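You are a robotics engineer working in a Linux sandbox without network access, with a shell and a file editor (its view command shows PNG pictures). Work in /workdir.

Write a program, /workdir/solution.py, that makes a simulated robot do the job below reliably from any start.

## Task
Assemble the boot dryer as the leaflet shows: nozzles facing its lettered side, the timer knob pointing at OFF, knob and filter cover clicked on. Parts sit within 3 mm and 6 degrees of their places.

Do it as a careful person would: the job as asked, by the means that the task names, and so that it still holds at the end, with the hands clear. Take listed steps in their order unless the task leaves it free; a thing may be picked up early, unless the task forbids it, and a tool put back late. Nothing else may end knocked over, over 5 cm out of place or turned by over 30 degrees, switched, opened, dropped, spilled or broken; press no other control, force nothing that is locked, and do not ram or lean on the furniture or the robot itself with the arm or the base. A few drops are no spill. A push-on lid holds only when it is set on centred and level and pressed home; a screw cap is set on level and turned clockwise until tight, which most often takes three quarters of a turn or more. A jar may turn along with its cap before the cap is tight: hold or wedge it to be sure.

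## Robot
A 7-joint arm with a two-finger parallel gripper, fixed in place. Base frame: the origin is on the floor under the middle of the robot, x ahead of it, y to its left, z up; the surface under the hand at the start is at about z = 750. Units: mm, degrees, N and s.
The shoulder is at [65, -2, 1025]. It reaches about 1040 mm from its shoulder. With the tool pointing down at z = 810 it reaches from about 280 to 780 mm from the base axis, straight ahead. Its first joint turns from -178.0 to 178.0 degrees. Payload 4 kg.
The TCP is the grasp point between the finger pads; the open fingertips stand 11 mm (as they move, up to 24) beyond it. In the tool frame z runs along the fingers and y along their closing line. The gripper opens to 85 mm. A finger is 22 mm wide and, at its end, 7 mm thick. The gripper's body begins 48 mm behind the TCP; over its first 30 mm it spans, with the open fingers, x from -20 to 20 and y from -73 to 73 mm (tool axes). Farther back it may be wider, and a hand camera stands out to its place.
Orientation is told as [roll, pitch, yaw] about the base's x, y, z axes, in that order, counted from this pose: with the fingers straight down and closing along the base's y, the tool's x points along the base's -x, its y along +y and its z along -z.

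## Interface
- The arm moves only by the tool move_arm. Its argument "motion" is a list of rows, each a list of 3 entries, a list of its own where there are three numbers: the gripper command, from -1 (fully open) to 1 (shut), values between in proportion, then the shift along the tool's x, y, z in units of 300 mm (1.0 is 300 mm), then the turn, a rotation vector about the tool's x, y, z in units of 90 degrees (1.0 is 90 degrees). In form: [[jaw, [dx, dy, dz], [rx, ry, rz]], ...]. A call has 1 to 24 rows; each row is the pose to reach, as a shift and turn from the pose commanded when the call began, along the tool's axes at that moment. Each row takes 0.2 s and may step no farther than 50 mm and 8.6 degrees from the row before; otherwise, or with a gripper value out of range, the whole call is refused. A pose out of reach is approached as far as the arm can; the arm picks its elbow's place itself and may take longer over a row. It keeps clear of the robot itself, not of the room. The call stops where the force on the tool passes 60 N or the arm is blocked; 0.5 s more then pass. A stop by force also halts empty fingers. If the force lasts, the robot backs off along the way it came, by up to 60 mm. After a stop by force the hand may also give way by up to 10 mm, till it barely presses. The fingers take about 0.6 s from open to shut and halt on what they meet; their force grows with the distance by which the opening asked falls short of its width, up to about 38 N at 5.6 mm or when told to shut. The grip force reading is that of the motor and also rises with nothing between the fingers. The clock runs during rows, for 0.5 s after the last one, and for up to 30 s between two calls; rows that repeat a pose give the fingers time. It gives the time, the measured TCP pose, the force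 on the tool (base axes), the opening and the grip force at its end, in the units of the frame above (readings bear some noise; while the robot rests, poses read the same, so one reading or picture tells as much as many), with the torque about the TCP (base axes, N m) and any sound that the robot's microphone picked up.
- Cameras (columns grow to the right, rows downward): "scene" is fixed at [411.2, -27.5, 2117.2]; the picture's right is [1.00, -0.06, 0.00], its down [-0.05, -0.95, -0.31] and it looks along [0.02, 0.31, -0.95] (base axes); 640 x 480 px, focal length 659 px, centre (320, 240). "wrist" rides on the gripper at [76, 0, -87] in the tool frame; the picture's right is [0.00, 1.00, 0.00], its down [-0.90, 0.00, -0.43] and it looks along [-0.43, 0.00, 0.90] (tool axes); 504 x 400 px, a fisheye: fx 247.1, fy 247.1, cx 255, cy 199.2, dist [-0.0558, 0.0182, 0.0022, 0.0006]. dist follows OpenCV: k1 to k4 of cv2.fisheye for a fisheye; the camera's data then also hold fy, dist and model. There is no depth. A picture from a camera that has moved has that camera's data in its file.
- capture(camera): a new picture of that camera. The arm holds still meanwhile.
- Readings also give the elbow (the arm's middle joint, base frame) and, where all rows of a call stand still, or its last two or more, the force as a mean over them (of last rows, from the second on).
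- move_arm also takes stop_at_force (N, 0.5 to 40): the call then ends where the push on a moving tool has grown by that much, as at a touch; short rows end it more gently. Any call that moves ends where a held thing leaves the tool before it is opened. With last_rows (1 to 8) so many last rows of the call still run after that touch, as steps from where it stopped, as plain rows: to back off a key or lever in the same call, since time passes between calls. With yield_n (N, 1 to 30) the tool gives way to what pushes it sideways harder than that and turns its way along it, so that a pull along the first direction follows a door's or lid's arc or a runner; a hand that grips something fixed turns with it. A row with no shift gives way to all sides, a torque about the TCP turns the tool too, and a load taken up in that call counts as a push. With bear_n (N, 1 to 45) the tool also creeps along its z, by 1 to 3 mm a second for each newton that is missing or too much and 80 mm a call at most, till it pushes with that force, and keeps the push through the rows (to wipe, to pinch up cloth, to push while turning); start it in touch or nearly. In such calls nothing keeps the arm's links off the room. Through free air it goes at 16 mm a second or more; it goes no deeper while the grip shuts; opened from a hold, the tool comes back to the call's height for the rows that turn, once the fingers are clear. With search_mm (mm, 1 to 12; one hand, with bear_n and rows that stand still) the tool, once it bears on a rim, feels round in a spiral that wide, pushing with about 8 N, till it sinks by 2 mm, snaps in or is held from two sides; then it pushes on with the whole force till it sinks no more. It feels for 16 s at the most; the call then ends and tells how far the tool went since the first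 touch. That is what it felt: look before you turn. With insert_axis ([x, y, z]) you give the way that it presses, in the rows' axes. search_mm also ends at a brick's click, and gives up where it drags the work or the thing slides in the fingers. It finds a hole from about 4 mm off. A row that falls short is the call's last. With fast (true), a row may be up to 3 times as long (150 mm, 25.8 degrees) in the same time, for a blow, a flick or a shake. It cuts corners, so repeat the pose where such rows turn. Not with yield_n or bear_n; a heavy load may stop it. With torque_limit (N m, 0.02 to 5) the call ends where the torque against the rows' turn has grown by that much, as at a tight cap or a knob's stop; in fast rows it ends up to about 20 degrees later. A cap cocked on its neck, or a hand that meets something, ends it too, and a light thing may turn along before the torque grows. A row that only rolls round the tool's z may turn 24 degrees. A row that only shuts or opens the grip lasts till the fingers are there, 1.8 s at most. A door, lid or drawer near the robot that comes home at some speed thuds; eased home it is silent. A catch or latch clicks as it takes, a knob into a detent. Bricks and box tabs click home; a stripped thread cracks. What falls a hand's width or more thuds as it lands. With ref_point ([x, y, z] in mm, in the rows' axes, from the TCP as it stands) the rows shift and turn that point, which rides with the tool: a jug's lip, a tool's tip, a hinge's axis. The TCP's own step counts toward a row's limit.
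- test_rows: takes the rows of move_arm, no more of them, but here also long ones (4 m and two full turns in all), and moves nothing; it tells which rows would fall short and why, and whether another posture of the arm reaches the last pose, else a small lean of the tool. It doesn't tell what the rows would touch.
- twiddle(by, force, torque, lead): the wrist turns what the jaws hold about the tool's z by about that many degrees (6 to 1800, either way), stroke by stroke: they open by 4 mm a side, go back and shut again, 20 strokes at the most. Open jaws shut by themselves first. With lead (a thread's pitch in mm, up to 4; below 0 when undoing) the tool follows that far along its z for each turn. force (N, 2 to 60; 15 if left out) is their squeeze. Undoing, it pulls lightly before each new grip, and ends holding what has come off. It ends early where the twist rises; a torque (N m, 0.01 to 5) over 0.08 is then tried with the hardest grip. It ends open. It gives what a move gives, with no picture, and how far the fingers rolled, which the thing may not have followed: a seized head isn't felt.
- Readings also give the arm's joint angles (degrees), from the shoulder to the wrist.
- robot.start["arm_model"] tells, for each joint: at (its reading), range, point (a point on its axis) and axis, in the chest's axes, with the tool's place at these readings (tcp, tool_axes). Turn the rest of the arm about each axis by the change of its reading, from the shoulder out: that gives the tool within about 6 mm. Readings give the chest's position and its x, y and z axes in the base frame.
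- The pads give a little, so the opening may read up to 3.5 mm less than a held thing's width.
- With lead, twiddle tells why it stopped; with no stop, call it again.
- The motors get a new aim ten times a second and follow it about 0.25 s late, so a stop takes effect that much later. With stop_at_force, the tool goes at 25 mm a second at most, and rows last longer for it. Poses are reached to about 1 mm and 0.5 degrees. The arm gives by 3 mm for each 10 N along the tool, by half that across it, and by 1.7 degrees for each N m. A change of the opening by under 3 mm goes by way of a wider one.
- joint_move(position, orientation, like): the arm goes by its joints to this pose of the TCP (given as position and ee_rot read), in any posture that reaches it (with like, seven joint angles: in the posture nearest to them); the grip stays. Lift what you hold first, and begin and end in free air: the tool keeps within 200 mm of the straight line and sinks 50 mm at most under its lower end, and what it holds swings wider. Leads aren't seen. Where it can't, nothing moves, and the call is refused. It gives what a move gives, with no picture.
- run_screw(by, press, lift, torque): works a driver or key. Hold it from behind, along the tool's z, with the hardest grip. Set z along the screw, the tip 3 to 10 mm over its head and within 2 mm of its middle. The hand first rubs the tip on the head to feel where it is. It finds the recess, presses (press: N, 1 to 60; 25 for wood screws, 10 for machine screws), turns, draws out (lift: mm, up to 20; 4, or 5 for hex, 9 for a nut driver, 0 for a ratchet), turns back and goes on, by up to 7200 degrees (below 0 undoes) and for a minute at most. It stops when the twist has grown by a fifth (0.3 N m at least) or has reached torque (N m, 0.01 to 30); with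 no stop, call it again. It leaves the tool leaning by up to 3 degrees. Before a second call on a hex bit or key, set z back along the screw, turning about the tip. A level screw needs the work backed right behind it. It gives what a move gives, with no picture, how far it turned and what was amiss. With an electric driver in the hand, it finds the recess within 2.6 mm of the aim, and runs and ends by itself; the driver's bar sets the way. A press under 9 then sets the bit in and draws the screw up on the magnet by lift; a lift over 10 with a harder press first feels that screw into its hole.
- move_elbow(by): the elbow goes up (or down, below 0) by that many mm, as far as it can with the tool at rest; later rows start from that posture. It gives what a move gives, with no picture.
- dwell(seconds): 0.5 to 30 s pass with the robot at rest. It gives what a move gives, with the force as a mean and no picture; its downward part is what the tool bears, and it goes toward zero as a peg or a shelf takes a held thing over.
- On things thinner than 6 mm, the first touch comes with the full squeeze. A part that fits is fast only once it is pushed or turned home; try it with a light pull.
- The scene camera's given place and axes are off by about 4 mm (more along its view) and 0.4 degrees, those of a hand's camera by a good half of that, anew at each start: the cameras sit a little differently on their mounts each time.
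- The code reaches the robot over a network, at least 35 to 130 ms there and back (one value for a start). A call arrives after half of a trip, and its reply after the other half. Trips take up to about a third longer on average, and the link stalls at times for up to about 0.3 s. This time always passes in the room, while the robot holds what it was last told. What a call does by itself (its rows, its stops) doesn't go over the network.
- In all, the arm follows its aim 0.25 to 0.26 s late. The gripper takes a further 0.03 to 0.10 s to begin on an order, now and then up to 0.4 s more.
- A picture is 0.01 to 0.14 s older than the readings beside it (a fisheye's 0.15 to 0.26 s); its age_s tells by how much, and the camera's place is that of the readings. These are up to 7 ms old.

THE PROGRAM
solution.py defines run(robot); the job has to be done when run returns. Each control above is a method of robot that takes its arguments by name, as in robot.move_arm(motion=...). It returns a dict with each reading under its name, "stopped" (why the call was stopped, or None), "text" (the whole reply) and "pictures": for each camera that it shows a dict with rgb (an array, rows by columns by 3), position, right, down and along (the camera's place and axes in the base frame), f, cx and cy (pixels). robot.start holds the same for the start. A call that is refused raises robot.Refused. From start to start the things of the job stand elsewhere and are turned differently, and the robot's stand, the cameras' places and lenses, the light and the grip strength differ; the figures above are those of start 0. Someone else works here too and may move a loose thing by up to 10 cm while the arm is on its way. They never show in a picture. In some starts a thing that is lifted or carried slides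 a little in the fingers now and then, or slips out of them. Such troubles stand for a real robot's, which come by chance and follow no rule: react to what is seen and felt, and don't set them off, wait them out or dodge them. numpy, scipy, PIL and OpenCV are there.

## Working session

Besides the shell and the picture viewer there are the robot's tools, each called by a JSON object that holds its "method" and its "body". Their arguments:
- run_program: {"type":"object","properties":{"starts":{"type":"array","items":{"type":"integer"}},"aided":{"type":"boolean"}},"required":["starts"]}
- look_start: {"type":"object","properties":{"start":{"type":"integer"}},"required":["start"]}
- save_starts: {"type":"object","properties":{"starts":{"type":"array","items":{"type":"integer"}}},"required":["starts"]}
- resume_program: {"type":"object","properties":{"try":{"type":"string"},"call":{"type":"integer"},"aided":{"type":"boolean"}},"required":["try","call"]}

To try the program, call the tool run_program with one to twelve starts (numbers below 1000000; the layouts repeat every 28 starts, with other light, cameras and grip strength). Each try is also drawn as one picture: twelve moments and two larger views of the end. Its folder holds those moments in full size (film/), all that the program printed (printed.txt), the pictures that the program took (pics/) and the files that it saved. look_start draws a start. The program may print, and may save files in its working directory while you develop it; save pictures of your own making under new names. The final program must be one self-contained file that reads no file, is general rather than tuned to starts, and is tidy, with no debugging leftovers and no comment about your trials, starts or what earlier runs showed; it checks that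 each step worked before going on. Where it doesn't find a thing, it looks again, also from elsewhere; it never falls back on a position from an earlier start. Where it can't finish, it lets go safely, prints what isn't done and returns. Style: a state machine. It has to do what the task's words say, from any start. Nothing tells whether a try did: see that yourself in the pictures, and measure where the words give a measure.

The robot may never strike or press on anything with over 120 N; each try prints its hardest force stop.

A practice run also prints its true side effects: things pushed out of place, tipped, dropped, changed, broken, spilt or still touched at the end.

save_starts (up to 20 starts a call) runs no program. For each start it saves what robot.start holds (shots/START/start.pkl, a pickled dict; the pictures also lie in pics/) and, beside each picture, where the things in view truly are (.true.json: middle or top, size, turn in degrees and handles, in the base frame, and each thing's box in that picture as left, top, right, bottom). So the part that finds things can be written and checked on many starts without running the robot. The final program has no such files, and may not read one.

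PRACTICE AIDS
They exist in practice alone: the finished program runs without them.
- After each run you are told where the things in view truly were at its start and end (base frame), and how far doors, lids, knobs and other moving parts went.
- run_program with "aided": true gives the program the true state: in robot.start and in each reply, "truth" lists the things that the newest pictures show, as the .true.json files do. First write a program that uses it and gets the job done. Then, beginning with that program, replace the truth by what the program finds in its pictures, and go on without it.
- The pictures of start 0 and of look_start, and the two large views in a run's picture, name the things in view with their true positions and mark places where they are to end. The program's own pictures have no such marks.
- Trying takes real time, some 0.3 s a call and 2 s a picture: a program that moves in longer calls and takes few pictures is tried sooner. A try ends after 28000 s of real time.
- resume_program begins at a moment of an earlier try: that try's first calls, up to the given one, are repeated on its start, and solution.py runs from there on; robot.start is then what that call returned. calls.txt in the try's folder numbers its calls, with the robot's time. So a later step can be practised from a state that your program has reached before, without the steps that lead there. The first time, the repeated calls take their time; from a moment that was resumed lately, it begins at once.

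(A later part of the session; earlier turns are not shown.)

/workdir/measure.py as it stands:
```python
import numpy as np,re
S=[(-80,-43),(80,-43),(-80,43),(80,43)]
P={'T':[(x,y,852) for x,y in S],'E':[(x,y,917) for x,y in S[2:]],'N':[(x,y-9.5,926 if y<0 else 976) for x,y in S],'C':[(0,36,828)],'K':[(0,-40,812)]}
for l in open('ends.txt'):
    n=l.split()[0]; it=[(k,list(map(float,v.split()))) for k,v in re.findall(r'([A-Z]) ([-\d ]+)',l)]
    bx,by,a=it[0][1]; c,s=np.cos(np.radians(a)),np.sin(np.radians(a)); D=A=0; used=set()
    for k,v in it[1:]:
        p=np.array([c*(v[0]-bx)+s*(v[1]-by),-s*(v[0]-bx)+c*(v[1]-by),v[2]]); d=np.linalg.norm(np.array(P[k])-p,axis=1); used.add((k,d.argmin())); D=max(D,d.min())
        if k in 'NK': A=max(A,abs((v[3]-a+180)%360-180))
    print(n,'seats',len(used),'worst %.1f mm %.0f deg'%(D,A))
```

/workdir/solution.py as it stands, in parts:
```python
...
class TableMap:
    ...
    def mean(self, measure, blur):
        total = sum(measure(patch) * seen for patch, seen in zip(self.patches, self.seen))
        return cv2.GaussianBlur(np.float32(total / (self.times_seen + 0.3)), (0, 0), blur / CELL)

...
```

{"method": "run_program", "body": {"starts": [72,73,74,75,76,77], "aided": false}}

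```text
start 72: the program ran to its end; ended at 561 s after 277 calls; force stops 0; side effects: none; picture: runs/030_start72/film.png
truly, at the start (base frame, mm): boot dryer base middle [427.0, 465.0, 787.0], turned -38.0 degrees; grey air tube middle [131.0, 750.0, 798.0], turned 117.0 degrees; orange nozzle middle [68.0, 556.0, 792.0], turned -152.0 degrees; grey air tube middle [466.0, 250.0, 798.0], turned -163.0 degrees; orange nozzle middle [482.0, 155.0, 792.0], turned 71.0 degrees; grey air tube middle [276.0, 707.0, 798.0], turned 144.0 degrees; teal extension tube middle [326.0, 617.0, 783.0], turned 45.0 degrees; orange nozzle middle [148.0, 499.0, 792.0], turned 142.0 degrees; grey air tube middle [324.0, 208.0, 798.0], turned -142.0 degrees; teal extension tube middle [691.0, 482.0, 783.0], turned -1.0 degrees; orange nozzle middle [584.0, 288.0, 792.0], turned -150.0 degrees; black odour filter middle [232.0, 429.0, 767.0], turned -29.0 degrees; blue filter cover middle [349.0, 301.0, 762.0], turned 107.0 degrees; red timer knob middle [263.0, 325.0, 759.0], turned -35.0 degrees
truly, at the end (base frame, mm): boot dryer base middle [427.0, 465.0, 787.0], turned -38.0 degrees; grey air tube middle [463.0, 382.0, 852.0], turned 64.0 degrees; orange nozzle middle [385.0, 540.0, 976.0], turned -38.0 degrees; grey air tube middle [516.0, 449.0, 852.0], turned -141.0 degrees; orange nozzle middle [511.0, 442.0, 976.0], turned -38.0 degrees; grey air tube middle [390.0, 548.0, 852.0], turned 122.0 degrees; teal extension tube middle [516.0, 449.0, 917.0], turned -8.0 degrees; orange nozzle middle [331.0, 472.0, 926.0], turned -39.0 degrees; grey air tube middle [337.0, 480.0, 852.0], turned -120.0 degrees; teal extension tube middle [390.0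, 548.0, 917.0], turned 7.0 degrees; orange nozzle middle [457.0, 374.0, 926.0], turned -38.0 degrees; blue filter cover middle [449.0, 493.0, 828.0], turned 113.0 degrees; red timer knob middle [402.0, 434.0, 812.0], turned -38.0 degrees
Fitted: odour filter (1 of 13).
Fitted: filter cover (2 of 13).
Fitted: timer knob (3 of 13).
Fitted: air tube (4 of 13).
Fitted: air tube (5 of 13).
Fitted: air tube (6 of 13).
Fitted: air tube (7 of 13).
Fitted: extension tube (8 of 13).
Fitted: extension tube (9 of 13).
Fitted: nozzle (10 of 13).
Fitted: nozzle (11 of 13).
Fitted: nozzle (12 of 13).
Fitted: nozzle (13 of 13).
The boot dryer is assembled.

start 73: the program ran to its end; ended at 596 s after 297 calls; force stops 0; side effects: none; picture: runs/030_start73/film.png
truly, at the start (base frame, mm): boot dryer base middle [456.0, 556.0, 787.0], turned -58.0 degrees; grey air tube middle [392.0, 881.0, 798.0], turned 92.0 degrees; orange nozzle middle [181.0, 544.0, 792.0], turned 49.0 degrees; grey air tube middle [417.0, 367.0, 798.0], turned -6.0 degrees; orange nozzle middle [440.0, 284.0, 792.0], turned -144.0 degrees; grey air tube middle [199.0, 631.0, 798.0], turned 78.0 degrees; teal extension tube middle [286.0, 392.0, 783.0], turned -79.0 degrees; orange nozzle middle [274.0, 687.0, 792.0], turned -65.0 degrees; grey air tube middle [682.0, 294.0, 798.0], turned -40.0 degrees; teal extension tube middle [710.0, 411.0, 783.0], turned 96.0 degrees; orange nozzle middle [630.0, 350.0, 792.0], turned 89.0 degrees; black odour filter middle [259.0, 463.0, 767.0], turned -62.0 degrees; blue filter cover middle [343.0, 338.0, 762.0], turned 50.0 degrees; red timer knob middle [351.0, 467.0, 759.0], turned 2.0 degrees
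truly, at the end (base frame, mm): boot dryer base middle [456.0, 556.0, 787.0], turned -58.0 degrees; grey air tube middle [462.0, 466.0, 852.0], turned -27.0 degrees; orange nozzle middle [442.0, 642.0, 976.0], turned -58.0 degrees; grey air tube middle [534.0, 511.0, 852.0], turned -20.0 degrees; orange nozzle middle [453.0, 459.0, 926.0], turned -58.0 degrees; grey air tube middle [451.0, 647.0, 852.0], turned 64.0 degrees; teal extension tube middle [451.0, 647.0, 917.0], turned -94.0 degrees; orange nozzle middle [368.0, 596.0, 926.0], turned -58.0 degrees; grey air tube middle [377.0, 602.0, 852.0], turned 37.0 degrees; teal extension tube middle [535.0, 512.0, 917.0], turned 127.0 degrees; orange nozzle middle [526.0, 506.0, 976.0], turned -59.0 degrees; blue filter cover middle [486.0, 575.0, 828.0], turned -69.0 degrees; red timer knob middle [422.0, 535.0, 812.0], turned -58.0 degrees
Fitted: odour filter (1 of 13).
Things have moved.
Fitted: filter cover (2 of 13).
Fitted: timer knob (3 of 13).
Fitted: air tube (4 of 13).
Fitted: air tube (5 of 13).
Fitted: air tube (6 of 13).
Fitted: air tube (7 of 13).
Fitted: extension tube (8 of 13).
Fitted: extension tube (9 of 13).
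Fitted: nozzle (10 of 13).
Fitted: nozzle (11 of 13).
Fitted: nozzle (12 of 13).
The nozzle had to be set down on the way.
Fitted: nozzle (13 of 13).
The boot dryer is assembled.

start 74: the program ran to its end; ended at 594 s after 313 calls; force stops 0; side effects: none; picture: runs/030_start74/film.png
truly, at the start (base frame, mm): boot dryer base middle [276.0, 587.0, 787.0], turned -45.0 degrees; grey air tube middle [52.0, 573.0, 798.0], turned -38.0 degrees; orange nozzle middle [90.0, 669.0, 792.0], turned -69.0 degrees; grey air tube middle [507.0, 551.0, 798.0], turned -63.0 degrees; orange nozzle middle [284.0, 331.0, 792.0], turned 2.0 degrees; grey air tube middle [105.0, 801.0, 798.0], turned 161.0 degrees; teal extension tube middle [184.0, 719.0, 783.0], turned -130.0 degrees; orange nozzle middle [-28.0, 649.0, 792.0], turned -44.0 degrees; grey air tube middle [461.0, 315.0, 798.0], turned -178.0 degrees; teal extension tube middle [374.0, 444.0, 783.0], turned 24.0 degrees; orange nozzle middle [376.0, 251.0, 792.0], turned 37.0 degrees; black odour filter middle [113.0, 528.0, 767.0], turned -37.0 degrees; blue filter cover middle [195.0, 420.0, 762.0], turned -60.0 degrees; red timer knob middle [109.0, 438.0, 759.0], turned 168.0 degrees
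truly, at the end (base frame, mm): boot dryer base middle [276.0, 587.0, 787.0], turned -45.0 degrees; grey air tube middle [250.0, 674.0, 852.0], turned -53.0 degrees; orange nozzle middle [243.0, 668.0, 976.0], turned -45.0 degrees; grey air tube middle [363.0, 562.0, 852.0], turned -47.0 degrees; orange nozzle middle [181.0, 607.0, 926.0], turned -45.0 degrees; grey air tube middle [302.0, 500.0, 852.0], turned 132.0 degrees; teal extension tube middle [363.0, 562.0, 917.0], turned -86.0 degrees; orange nozzle middle [355.0, 555.0, 976.0], turned -44.0 degrees; grey air tube middle [189.0, 613.0, 852.0], turned -149.0 degrees; teal extension tube middle [250.0, 675.0, 917.0], turned 9.0 degrees; orange nozzle middle [296.0, 492.0, 926.0], turned -44.0 degrees; blue filter cover middle [301.0, 612.0, 828.0], turned -11.0 degrees; red timer knob middle [247.0, 559.0, 812.0], turned -45.0 degrees
Fitted: odour filter (1 of 13).
The filter cover is not between the fingers.
Fitted: filter cover (2 of 13).
Fitted: timer knob (3 of 13).
Fitted: air tube (4 of 13).
Fitted: air tube (5 of 13).
Fitted: air tube (6 of 13).
Fitted: air tube (7 of 13).
Fitted: extension tube (8 of 13).
Fitted: extension tube (9 of 13).
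Fitted: nozzle (10 of 13).
Fitted: nozzle (11 of 13).
Fitted: nozzle (12 of 13).
The nozzle has slid in the fingers.
Fitted: nozzle (13 of 13).
The boot dryer is assembled.

start 75: the program ran to its end; ended at 624 s after 314 calls; force stops 0; side effects: none; picture: runs/030_start75/film.png
truly, at the start (base frame, mm): boot dryer base middle [309.0, 419.0, 787.0], turned -44.0 degrees; grey air tube middle [38.0, 572.0, 798.0], turned -60.0 degrees; orange nozzle middle [64.0, 502.0, 792.0], turned 43.0 degrees; grey air tube middle [560.0, 262.0, 798.0], turned -159.0 degrees; orange nozzle middle [350.0, 223.0, 792.0], turned 60.0 degrees; grey air tube middle [246.0, 704.0, 798.0], turned 169.0 degrees; teal extension tube middle [400.0, 546.0, 783.0], turned 107.0 degrees; orange nozzle middle [197.0, 604.0, 792.0], turned -150.0 degrees; grey air tube middle [498.0, 399.0, 798.0], turned 146.0 degrees; teal extension tube middle [416.0, 303.0, 783.0], turned 36.0 degrees; orange nozzle middle [460.0, 249.0, 792.0], turned 164.0 degrees; black odour filter middle [126.0, 424.0, 767.0], turned -69.0 degrees; blue filter cover middle [270.0, 273.0, 762.0], turned -150.0 degrees; red timer knob middle [155.0, 353.0, 759.0], turned 123.0 degrees; leaflet middle [552.0, 655.0, 883.0], turned -45.0 degrees
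truly, at the end (base frame, mm): boot dryer base middle [309.0, 419.0, 787.0], turned -44.0 degrees; grey air tube middle [220.0, 443.0, 852.0], turned -73.0 degrees; orange nozzle middle [214.0, 436.0, 926.0], turned -43.0 degrees; grey air tube middle [396.0, 396.0, 852.0], turned -142.0 degrees; orange nozzle middle [331.0, 326.0, 926.0], turned -44.0 degrees; grey air tube middle [338.0, 333.0, 852.0], turned 139.0 degrees; teal extension tube middle [280.0, 506.0, 917.0], turned 107.0 degrees; orange nozzle middle [389.0, 388.0, 976.0], turned -43.0 degrees; grey air tube middle [280.0, 505.0, 852.0], turned 162.0 degrees; teal extension tube middle [396.0, 395.0, 917.0], turned 143.0 degrees; orange nozzle middle [274.0, 499.0, 976.0], turned -45.0 degrees; blue filter cover middle [333.0, 445.0, 828.0], turned -105.0 degrees; red timer knob middle [281.0, 390.0, 812.0], turned -43.0 degrees
Fitted: odour filter (1 of 13).
Fitted: filter cover (2 of 13).
Fitted: timer knob (3 of 13).
Fitted: air tube (4 of 13).
Fitted: air tube (5 of 13).
Fitted: air tube (6 of 13).
Fitted: air tube (7 of 13).
Fitted: extension tube (8 of 13).
Fitted: extension tube (9 of 13).
Fitted: nozzle (10 of 13).
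The nozzle slipped out of the fingers.
Fitted: nozzle (11 of 13).
The nozzle has slid in the fingers.
Fitted: nozzle (12 of 13).
Fitted: nozzle (13 of 13).
The boot dryer is assembled.

start 76: the program ran to its end; ended at 604 s after 310 calls; force stops 0; side effects: none; picture: runs/030_start76/film.png
truly, at the start (base frame, mm): boot dryer base middle [400.0, 622.0, 787.0], turned -44.0 degrees; grey air tube middle [343.0, 479.0, 798.0], turned 167.0 degrees; orange nozzle middle [25.0, 635.0, 792.0], turned 162.0 degrees; grey air tube middle [380.0, 251.0, 798.0], turned 56.0 degrees; orange nozzle middle [325.0, 332.0, 792.0], turned 103.0 degrees; grey air tube middle [66.0, 533.0, 798.0], turned -90.0 degrees; teal extension tube middle [88.0, 694.0, 783.0], turned 107.0 degrees; orange nozzle middle [156.0, 663.0, 792.0], turned 45.0 degrees; grey air tube middle [607.0, 407.0, 798.0], turned 40.0 degrees; teal extension tube middle [289.0, 539.0, 783.0], turned 118.0 degrees; orange nozzle middle [526.0, 329.0, 792.0], turned -37.0 degrees; black odour filter middle [177.0, 506.0, 767.0], turned -39.0 degrees; blue filter cover middle [280.0, 410.0, 762.0], turned 124.0 degrees; red timer knob middle [195.0, 398.0, 759.0], turned -141.0 degrees
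truly, at the end (base frame, mm): boot dryer base middle [400.0, 622.0, 787.0], turned -44.0 degrees; grey air tube middle [373.0, 709.0, 852.0], turned 167.0 degrees; orange nozzle middle [480.0, 590.0, 976.0], turned -45.0 degrees; grey air tube middle [427.0, 536.0, 852.0], turned 72.0 degrees; orange nozzle middle [420.0, 529.0, 926.0], turned -44.0 degrees; grey air tube middle [313.0, 647.0, 852.0], turned -104.0 degrees; teal extension tube middle [487.0, 597.0, 917.0], turned 2.0 degrees; orange nozzle middle [306.0, 640.0, 926.0], turned -44.0 degrees; grey air tube middle [487.0, 597.0, 852.0], turned 71.0 degrees; teal extension tube middle [373.0, 709.0, 917.0], turned 118.0 degrees; orange nozzle middle [366.0, 702.0, 976.0], turned -44.0 degrees; blue filter cover middle [425.0, 648.0, 828.0], turned 95.0 degrees; red timer knob middle [372.0, 594.0, 812.0], turned -44.0 degrees
Fitted: odour filter (1 of 13).
Fitted: filter cover (2 of 13).
Fitted: timer knob (3 of 13).
Fitted: air tube (4 of 13).
Fitted: air tube (5 of 13).
Fitted: air tube (6 of 13).
Fitted: air tube (7 of 13).
Fitted: extension tube (8 of 13).
Fitted: extension tube (9 of 13).
Fitted: nozzle (10 of 13).
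Fitted: nozzle (11 of 13).
Fitted: nozzle (12 of 13).
The nozzle had to be set down on the way.
Fitted: nozzle (13 of 13).
The boot dryer is assembled.

start 77: the program ran to its end; ended at 587 s after 295 calls; force stops 0; side effects: none; picture: runs/030_start77/film.png
truly, at the start (base frame, mm): boot dryer base middle [441.0, -480.0, 787.0], turned -90.0 degrees; grey air tube middle [362.0, -138.0, 798.0], turned 86.0 degrees; orange nozzle middle [264.0, -300.0, 792.0], turned 78.0 degrees; grey air tube middle [235.0, -468.0, 798.0], turned 1.0 degrees; orange nozzle middle [399.0, -679.0, 792.0], turned 62.0 degrees; grey air tube middle [567.0, -431.0, 798.0], turned 106.0 degrees; teal extension tube middle [650.0, -277.0, 783.0], turned -45.0 degrees; orange nozzle middle [313.0, -222.0, 792.0], turned -87.0 degrees; grey air tube middle [489.0, -787.0, 798.0], turned -109.0 degrees; teal extension tube middle [324.0, -591.0, 783.0], turned -25.0 degrees; orange nozzle middle [299.0, -749.0, 792.0], turned 140.0 degrees; black odour filter middle [242.0, -405.0, 767.0], turned -102.0 degrees; blue filter cover middle [241.0, -652.0, 762.0], turned -107.0 degrees; red timer knob middle [291.0, -471.0, 759.0], turned 92.0 degrees
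truly, at the end (base frame, mm): boot dryer base middle [441.0, -480.0, 787.0], turned -90.0 degrees; grey air tube middle [484.0, -399.0, 852.0], turned 71.0 degrees; orange nozzle middle [388.0, -400.0, 926.0], turned -90.0 degrees; grey air tube middle [398.0, -560.0, 852.0], turned 31.0 degrees; orange nozzle middle [474.0, -400.0, 976.0], turned -90.0 degrees; grey air tube middle [484.0, -559.0, 852.0], turned 61.0 degrees; teal extension tube middle [484.0, -399.0, 917.0], turned 0.0 degrees; orange nozzle middle [389.0, -560.0, 926.0], turned -89.0 degrees; grey air tube middle [397.0, -400.0, 852.0], turned -48.0 degrees; teal extension tube middle [484.0, -560.0, 917.0], turned 57.0 degrees; orange nozzle middle [474.0, -560.0, 976.0], turned -90.0 degrees; blue filter cover middle [477.0, -480.0, 828.0], turned -53.0 degrees; red timer knob middle [401.0, -480.0, 812.0], turned -89.0 degrees; black brush middle [360.0, -45.0, 766.0], turned -113.0 degrees
Fitted: odour filter (1 of 13).
Fitted: filter cover (2 of 13).
Fitted: timer knob (3 of 13).
Fitted: air tube (4 of 13).
Fitted: air tube (5 of 13).
Fitted: air tube (6 of 13).
Fitted: air tube (7 of 13).
The extension tube slipped out of the fingers.
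Fitted: extension tube (8 of 13).
Fitted: extension tube (9 of 13).
Fitted: nozzle (10 of 13).
Fitted: nozzle (11 of 13).
Fitted: nozzle (12 of 13).
Fitted: nozzle (13 of 13).
The boot dryer is assembled.
```

```bash
cd /workdir && cmp solution.py final_027.py && echo same && cat >> ends.txt <<'E'
72 B 427 465 -38 T 463 382 852 T 516 449 852 T 390 548 852 T 337 480 852 E 516 449 917 E 390 548 917 N 385 540 976 -38 N 511 442 976 -38 N 331 472 926 -39 N 457 374 926 -38 C 449 493 828 K 402 434 812 -38
73 B 456 556 -58 T 462 466 852 T 534 511 852 T 451 647 852 T 377 602 852 E 451 647 917 E 535 512 917 N 442 642 976 -58 N 453 459 926 -58 N 368 596 926 -58 N 526 506 976 -59 C 486 575 828 K 422 535 812 -58
74 B 276 587 -45 T 250 674 852 T 363 562 852 T 302 500 852 T 189 613 852 E 363 562 917 E 250 675 917 N 243 668 976 -45 N 181 607 926 -45 N 355 555 976 -44 N 296 492 926 -44 C 301 612 828 K 247 559 812 -45
75 B 309 419 -44 T 220 443 852 T 396 396 852 T 338 333 852 T 280 505 852 E 280 506 917 E 396 395 917 N 214 436 926 -43 N 331 326 926 -44 N 389 388 976 -43 N 274 499 976 -45 C 333 445 828 K 281 390 812 -43
76 B 400 622 -44 T 373 709 852 T 427 536 852 T 313 647 852 T 487 597 852 E 487 597 917 E 373 709 917 N 480 590 976 -45 N 420 529 926 -44 N 306 640 926 -44 N 366 702 976 -44 C 425 648 828 K 372 594 812 -44
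77 B 441 -480 -90 T 484 -399 852 T 398 -560 852 T 484 -559 852 T 397 -400 852 E 484 -399 917 E 484 -560 917 N 388 -400 926 -90 N 474 -400 976 -90 N 389 -560 926 -89 N 474 -560 976 -90 C 477 -480 828 K 401 -480 812 -89
E
python measure.py | tail -6
python - <<'E'
import numpy as np,re,collections
S=[(-80,-43),(80,-43),(-80,43),(80,43)]
P={'T':[(x,y,852) for x,y in S],'E':[(x,y,917) for x,y in S[2:]],'N':[(x,y-9.5,926 if y<0 else 976) for x,y in S],'C':[(0,36,828)],'K':[(0,-40,812)]}
R=collections.defaultdict(list)
for l in open('ends.txt'):
    n=l.split()[0]; it=[(k,list(map(float,v.split()))) for k,v in re.findall(r'([A-Z]) ([-\d ]+)',l)]
    bx,by,a=it[0][1]; c,s=np.cos(np.radians(a)),np.sin(np.radians(a))
    for k,v in it[1:]:
        p=np.array([c*(v[0]-bx)+s*(v[1]-by),-s*(v[0]-bx)+c*(v[1]-by),v[2]]); d=np.linalg.norm(np.array(P[k])-p,axis=1); j=d.argmin(); r=p-P[k][j]
        R[k,j].append(r)
        if d.min()>2.2: print(n,k,j,r.round(1))
for k in sorted(R): r=np.array(R[k]); print(k[0],k[1],'mean',r.mean(0).round(2),'sd',r.std(0).round(2))
E
for w in "slipped out" "has slid\|has turned in\|shifted as" "not fully home\|did not go home\|is turned by" "could not be grasped" "Stopped in\|Not done"; do echo "$w: events $(cat runs/0{27,28,29,30}_start*/printed.txt | grep -c "$w") in tries $(grep -l "$w" runs/0{27,28,29,30}_start*/printed.txt | wc -l)"; done; grep -l "is assembled" runs/0{27,28,29,30}_start*/printed.txt | wc -l
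```

```text
same
72 seats 12 worst 1.1 mm 1 deg
73 seats 12 worst 1.6 mm 1 deg
74 seats 12 worst 1.5 mm 1 deg
75 seats 12 worst 1.7 mm 1 deg
76 seats 12 worst 1.1 mm 1 deg
77 seats 12 worst 1.0 mm 1 deg
64 N 0 [ 1.4 -1.9  0. ]
65 N 3 [ 0.1 -2.3  0. ]
67 N 0 [ 0.8 -2.7  0. ]
70 E 1 [0.3 2.4 0. ]
C 0 mean [ 0.05 -0.15  0.  ] sd [0.36 0.42 0.  ]
E 0 mean [-0.04  0.23  0.  ] sd [0.57 0.75 0.  ]
E 1 mean [0.01 0.19 0.  ] sd [0.5  0.89 0.  ]
K 0 mean [-0.1  -0.12  0.  ] sd [0.5  0.38 0.  ]
N 0 mean [ 0.01 -0.59  0.  ] sd [0.78 0.82 0.  ]
N 1 mean [ 0.28 -0.43  0.  ] sd [0.72 0.7  0.  ]
N 2 mean [ 0.13 -0.22  0.  ] sd [0.52 0.59 0.  ]
N 3 mean [-0.15 -0.27  0.  ] sd [0.55 0.95 0.  ]
T 0 mean [-0.01 -0.24  0.  ] sd [0.49 0.7  0.  ]
T 1 mean [0.1  0.08 0.  ] sd [0.59 0.66 0.  ]
T 2 mean [-0.05 -0.15  0.  ] sd [0.5  0.73 0.  ]
T 3 mean [ 0.   -0.01  0.  ] sd [0.69 0.56 0.  ]
slipped out: events 12 in tries 10
has slid\|has turned in\|shifted as: events 25 in tries 11
not fully home\|did not go home\|is turned by: events 5 in tries 4
could not be grasped: events 1 in tries 1
Stopped in\|Not done: events 0 in tries 0
28
```

View /workdir/runs/029_start67/film.png

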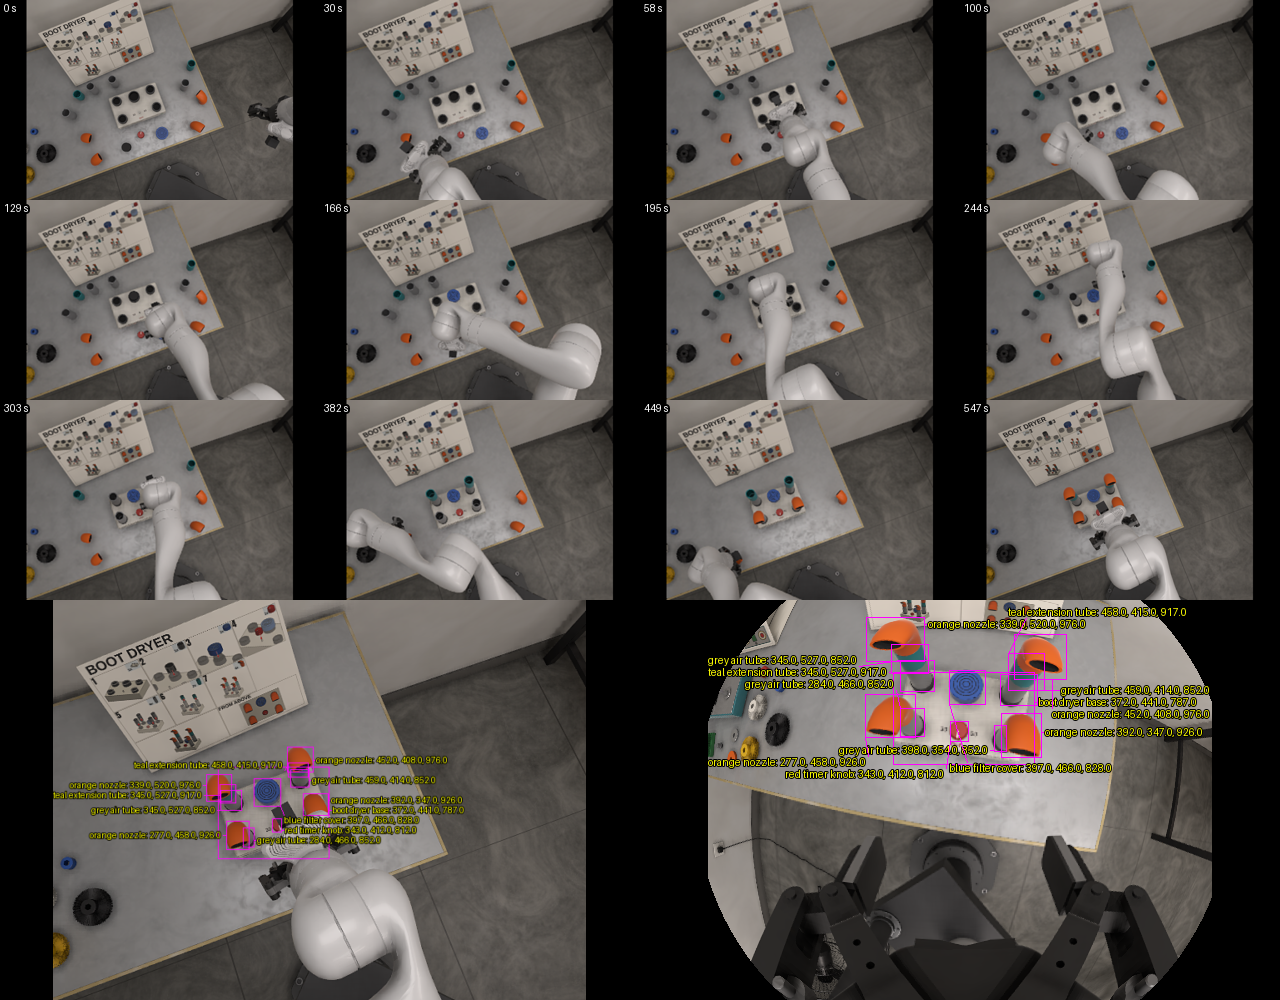

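```bash
cd /workdir && cmp solution.py runs/030_start77/solution.py && cmp solution.py runs/027_start50/solution.py && echo "same file as in all 28 tries"; grep -nE "open\(|pickle|truth|np\.load|imread|imwrite|sleep|shim|TODO" solution.py || echo "no file access or leftovers"; python unused.py; tail -5 runs/023_start46/printed.txt
```

```text
same file as in all 28 tries
no file access or leftovers
filled 13 clock 1171.9 cpu 223 MB 388
```

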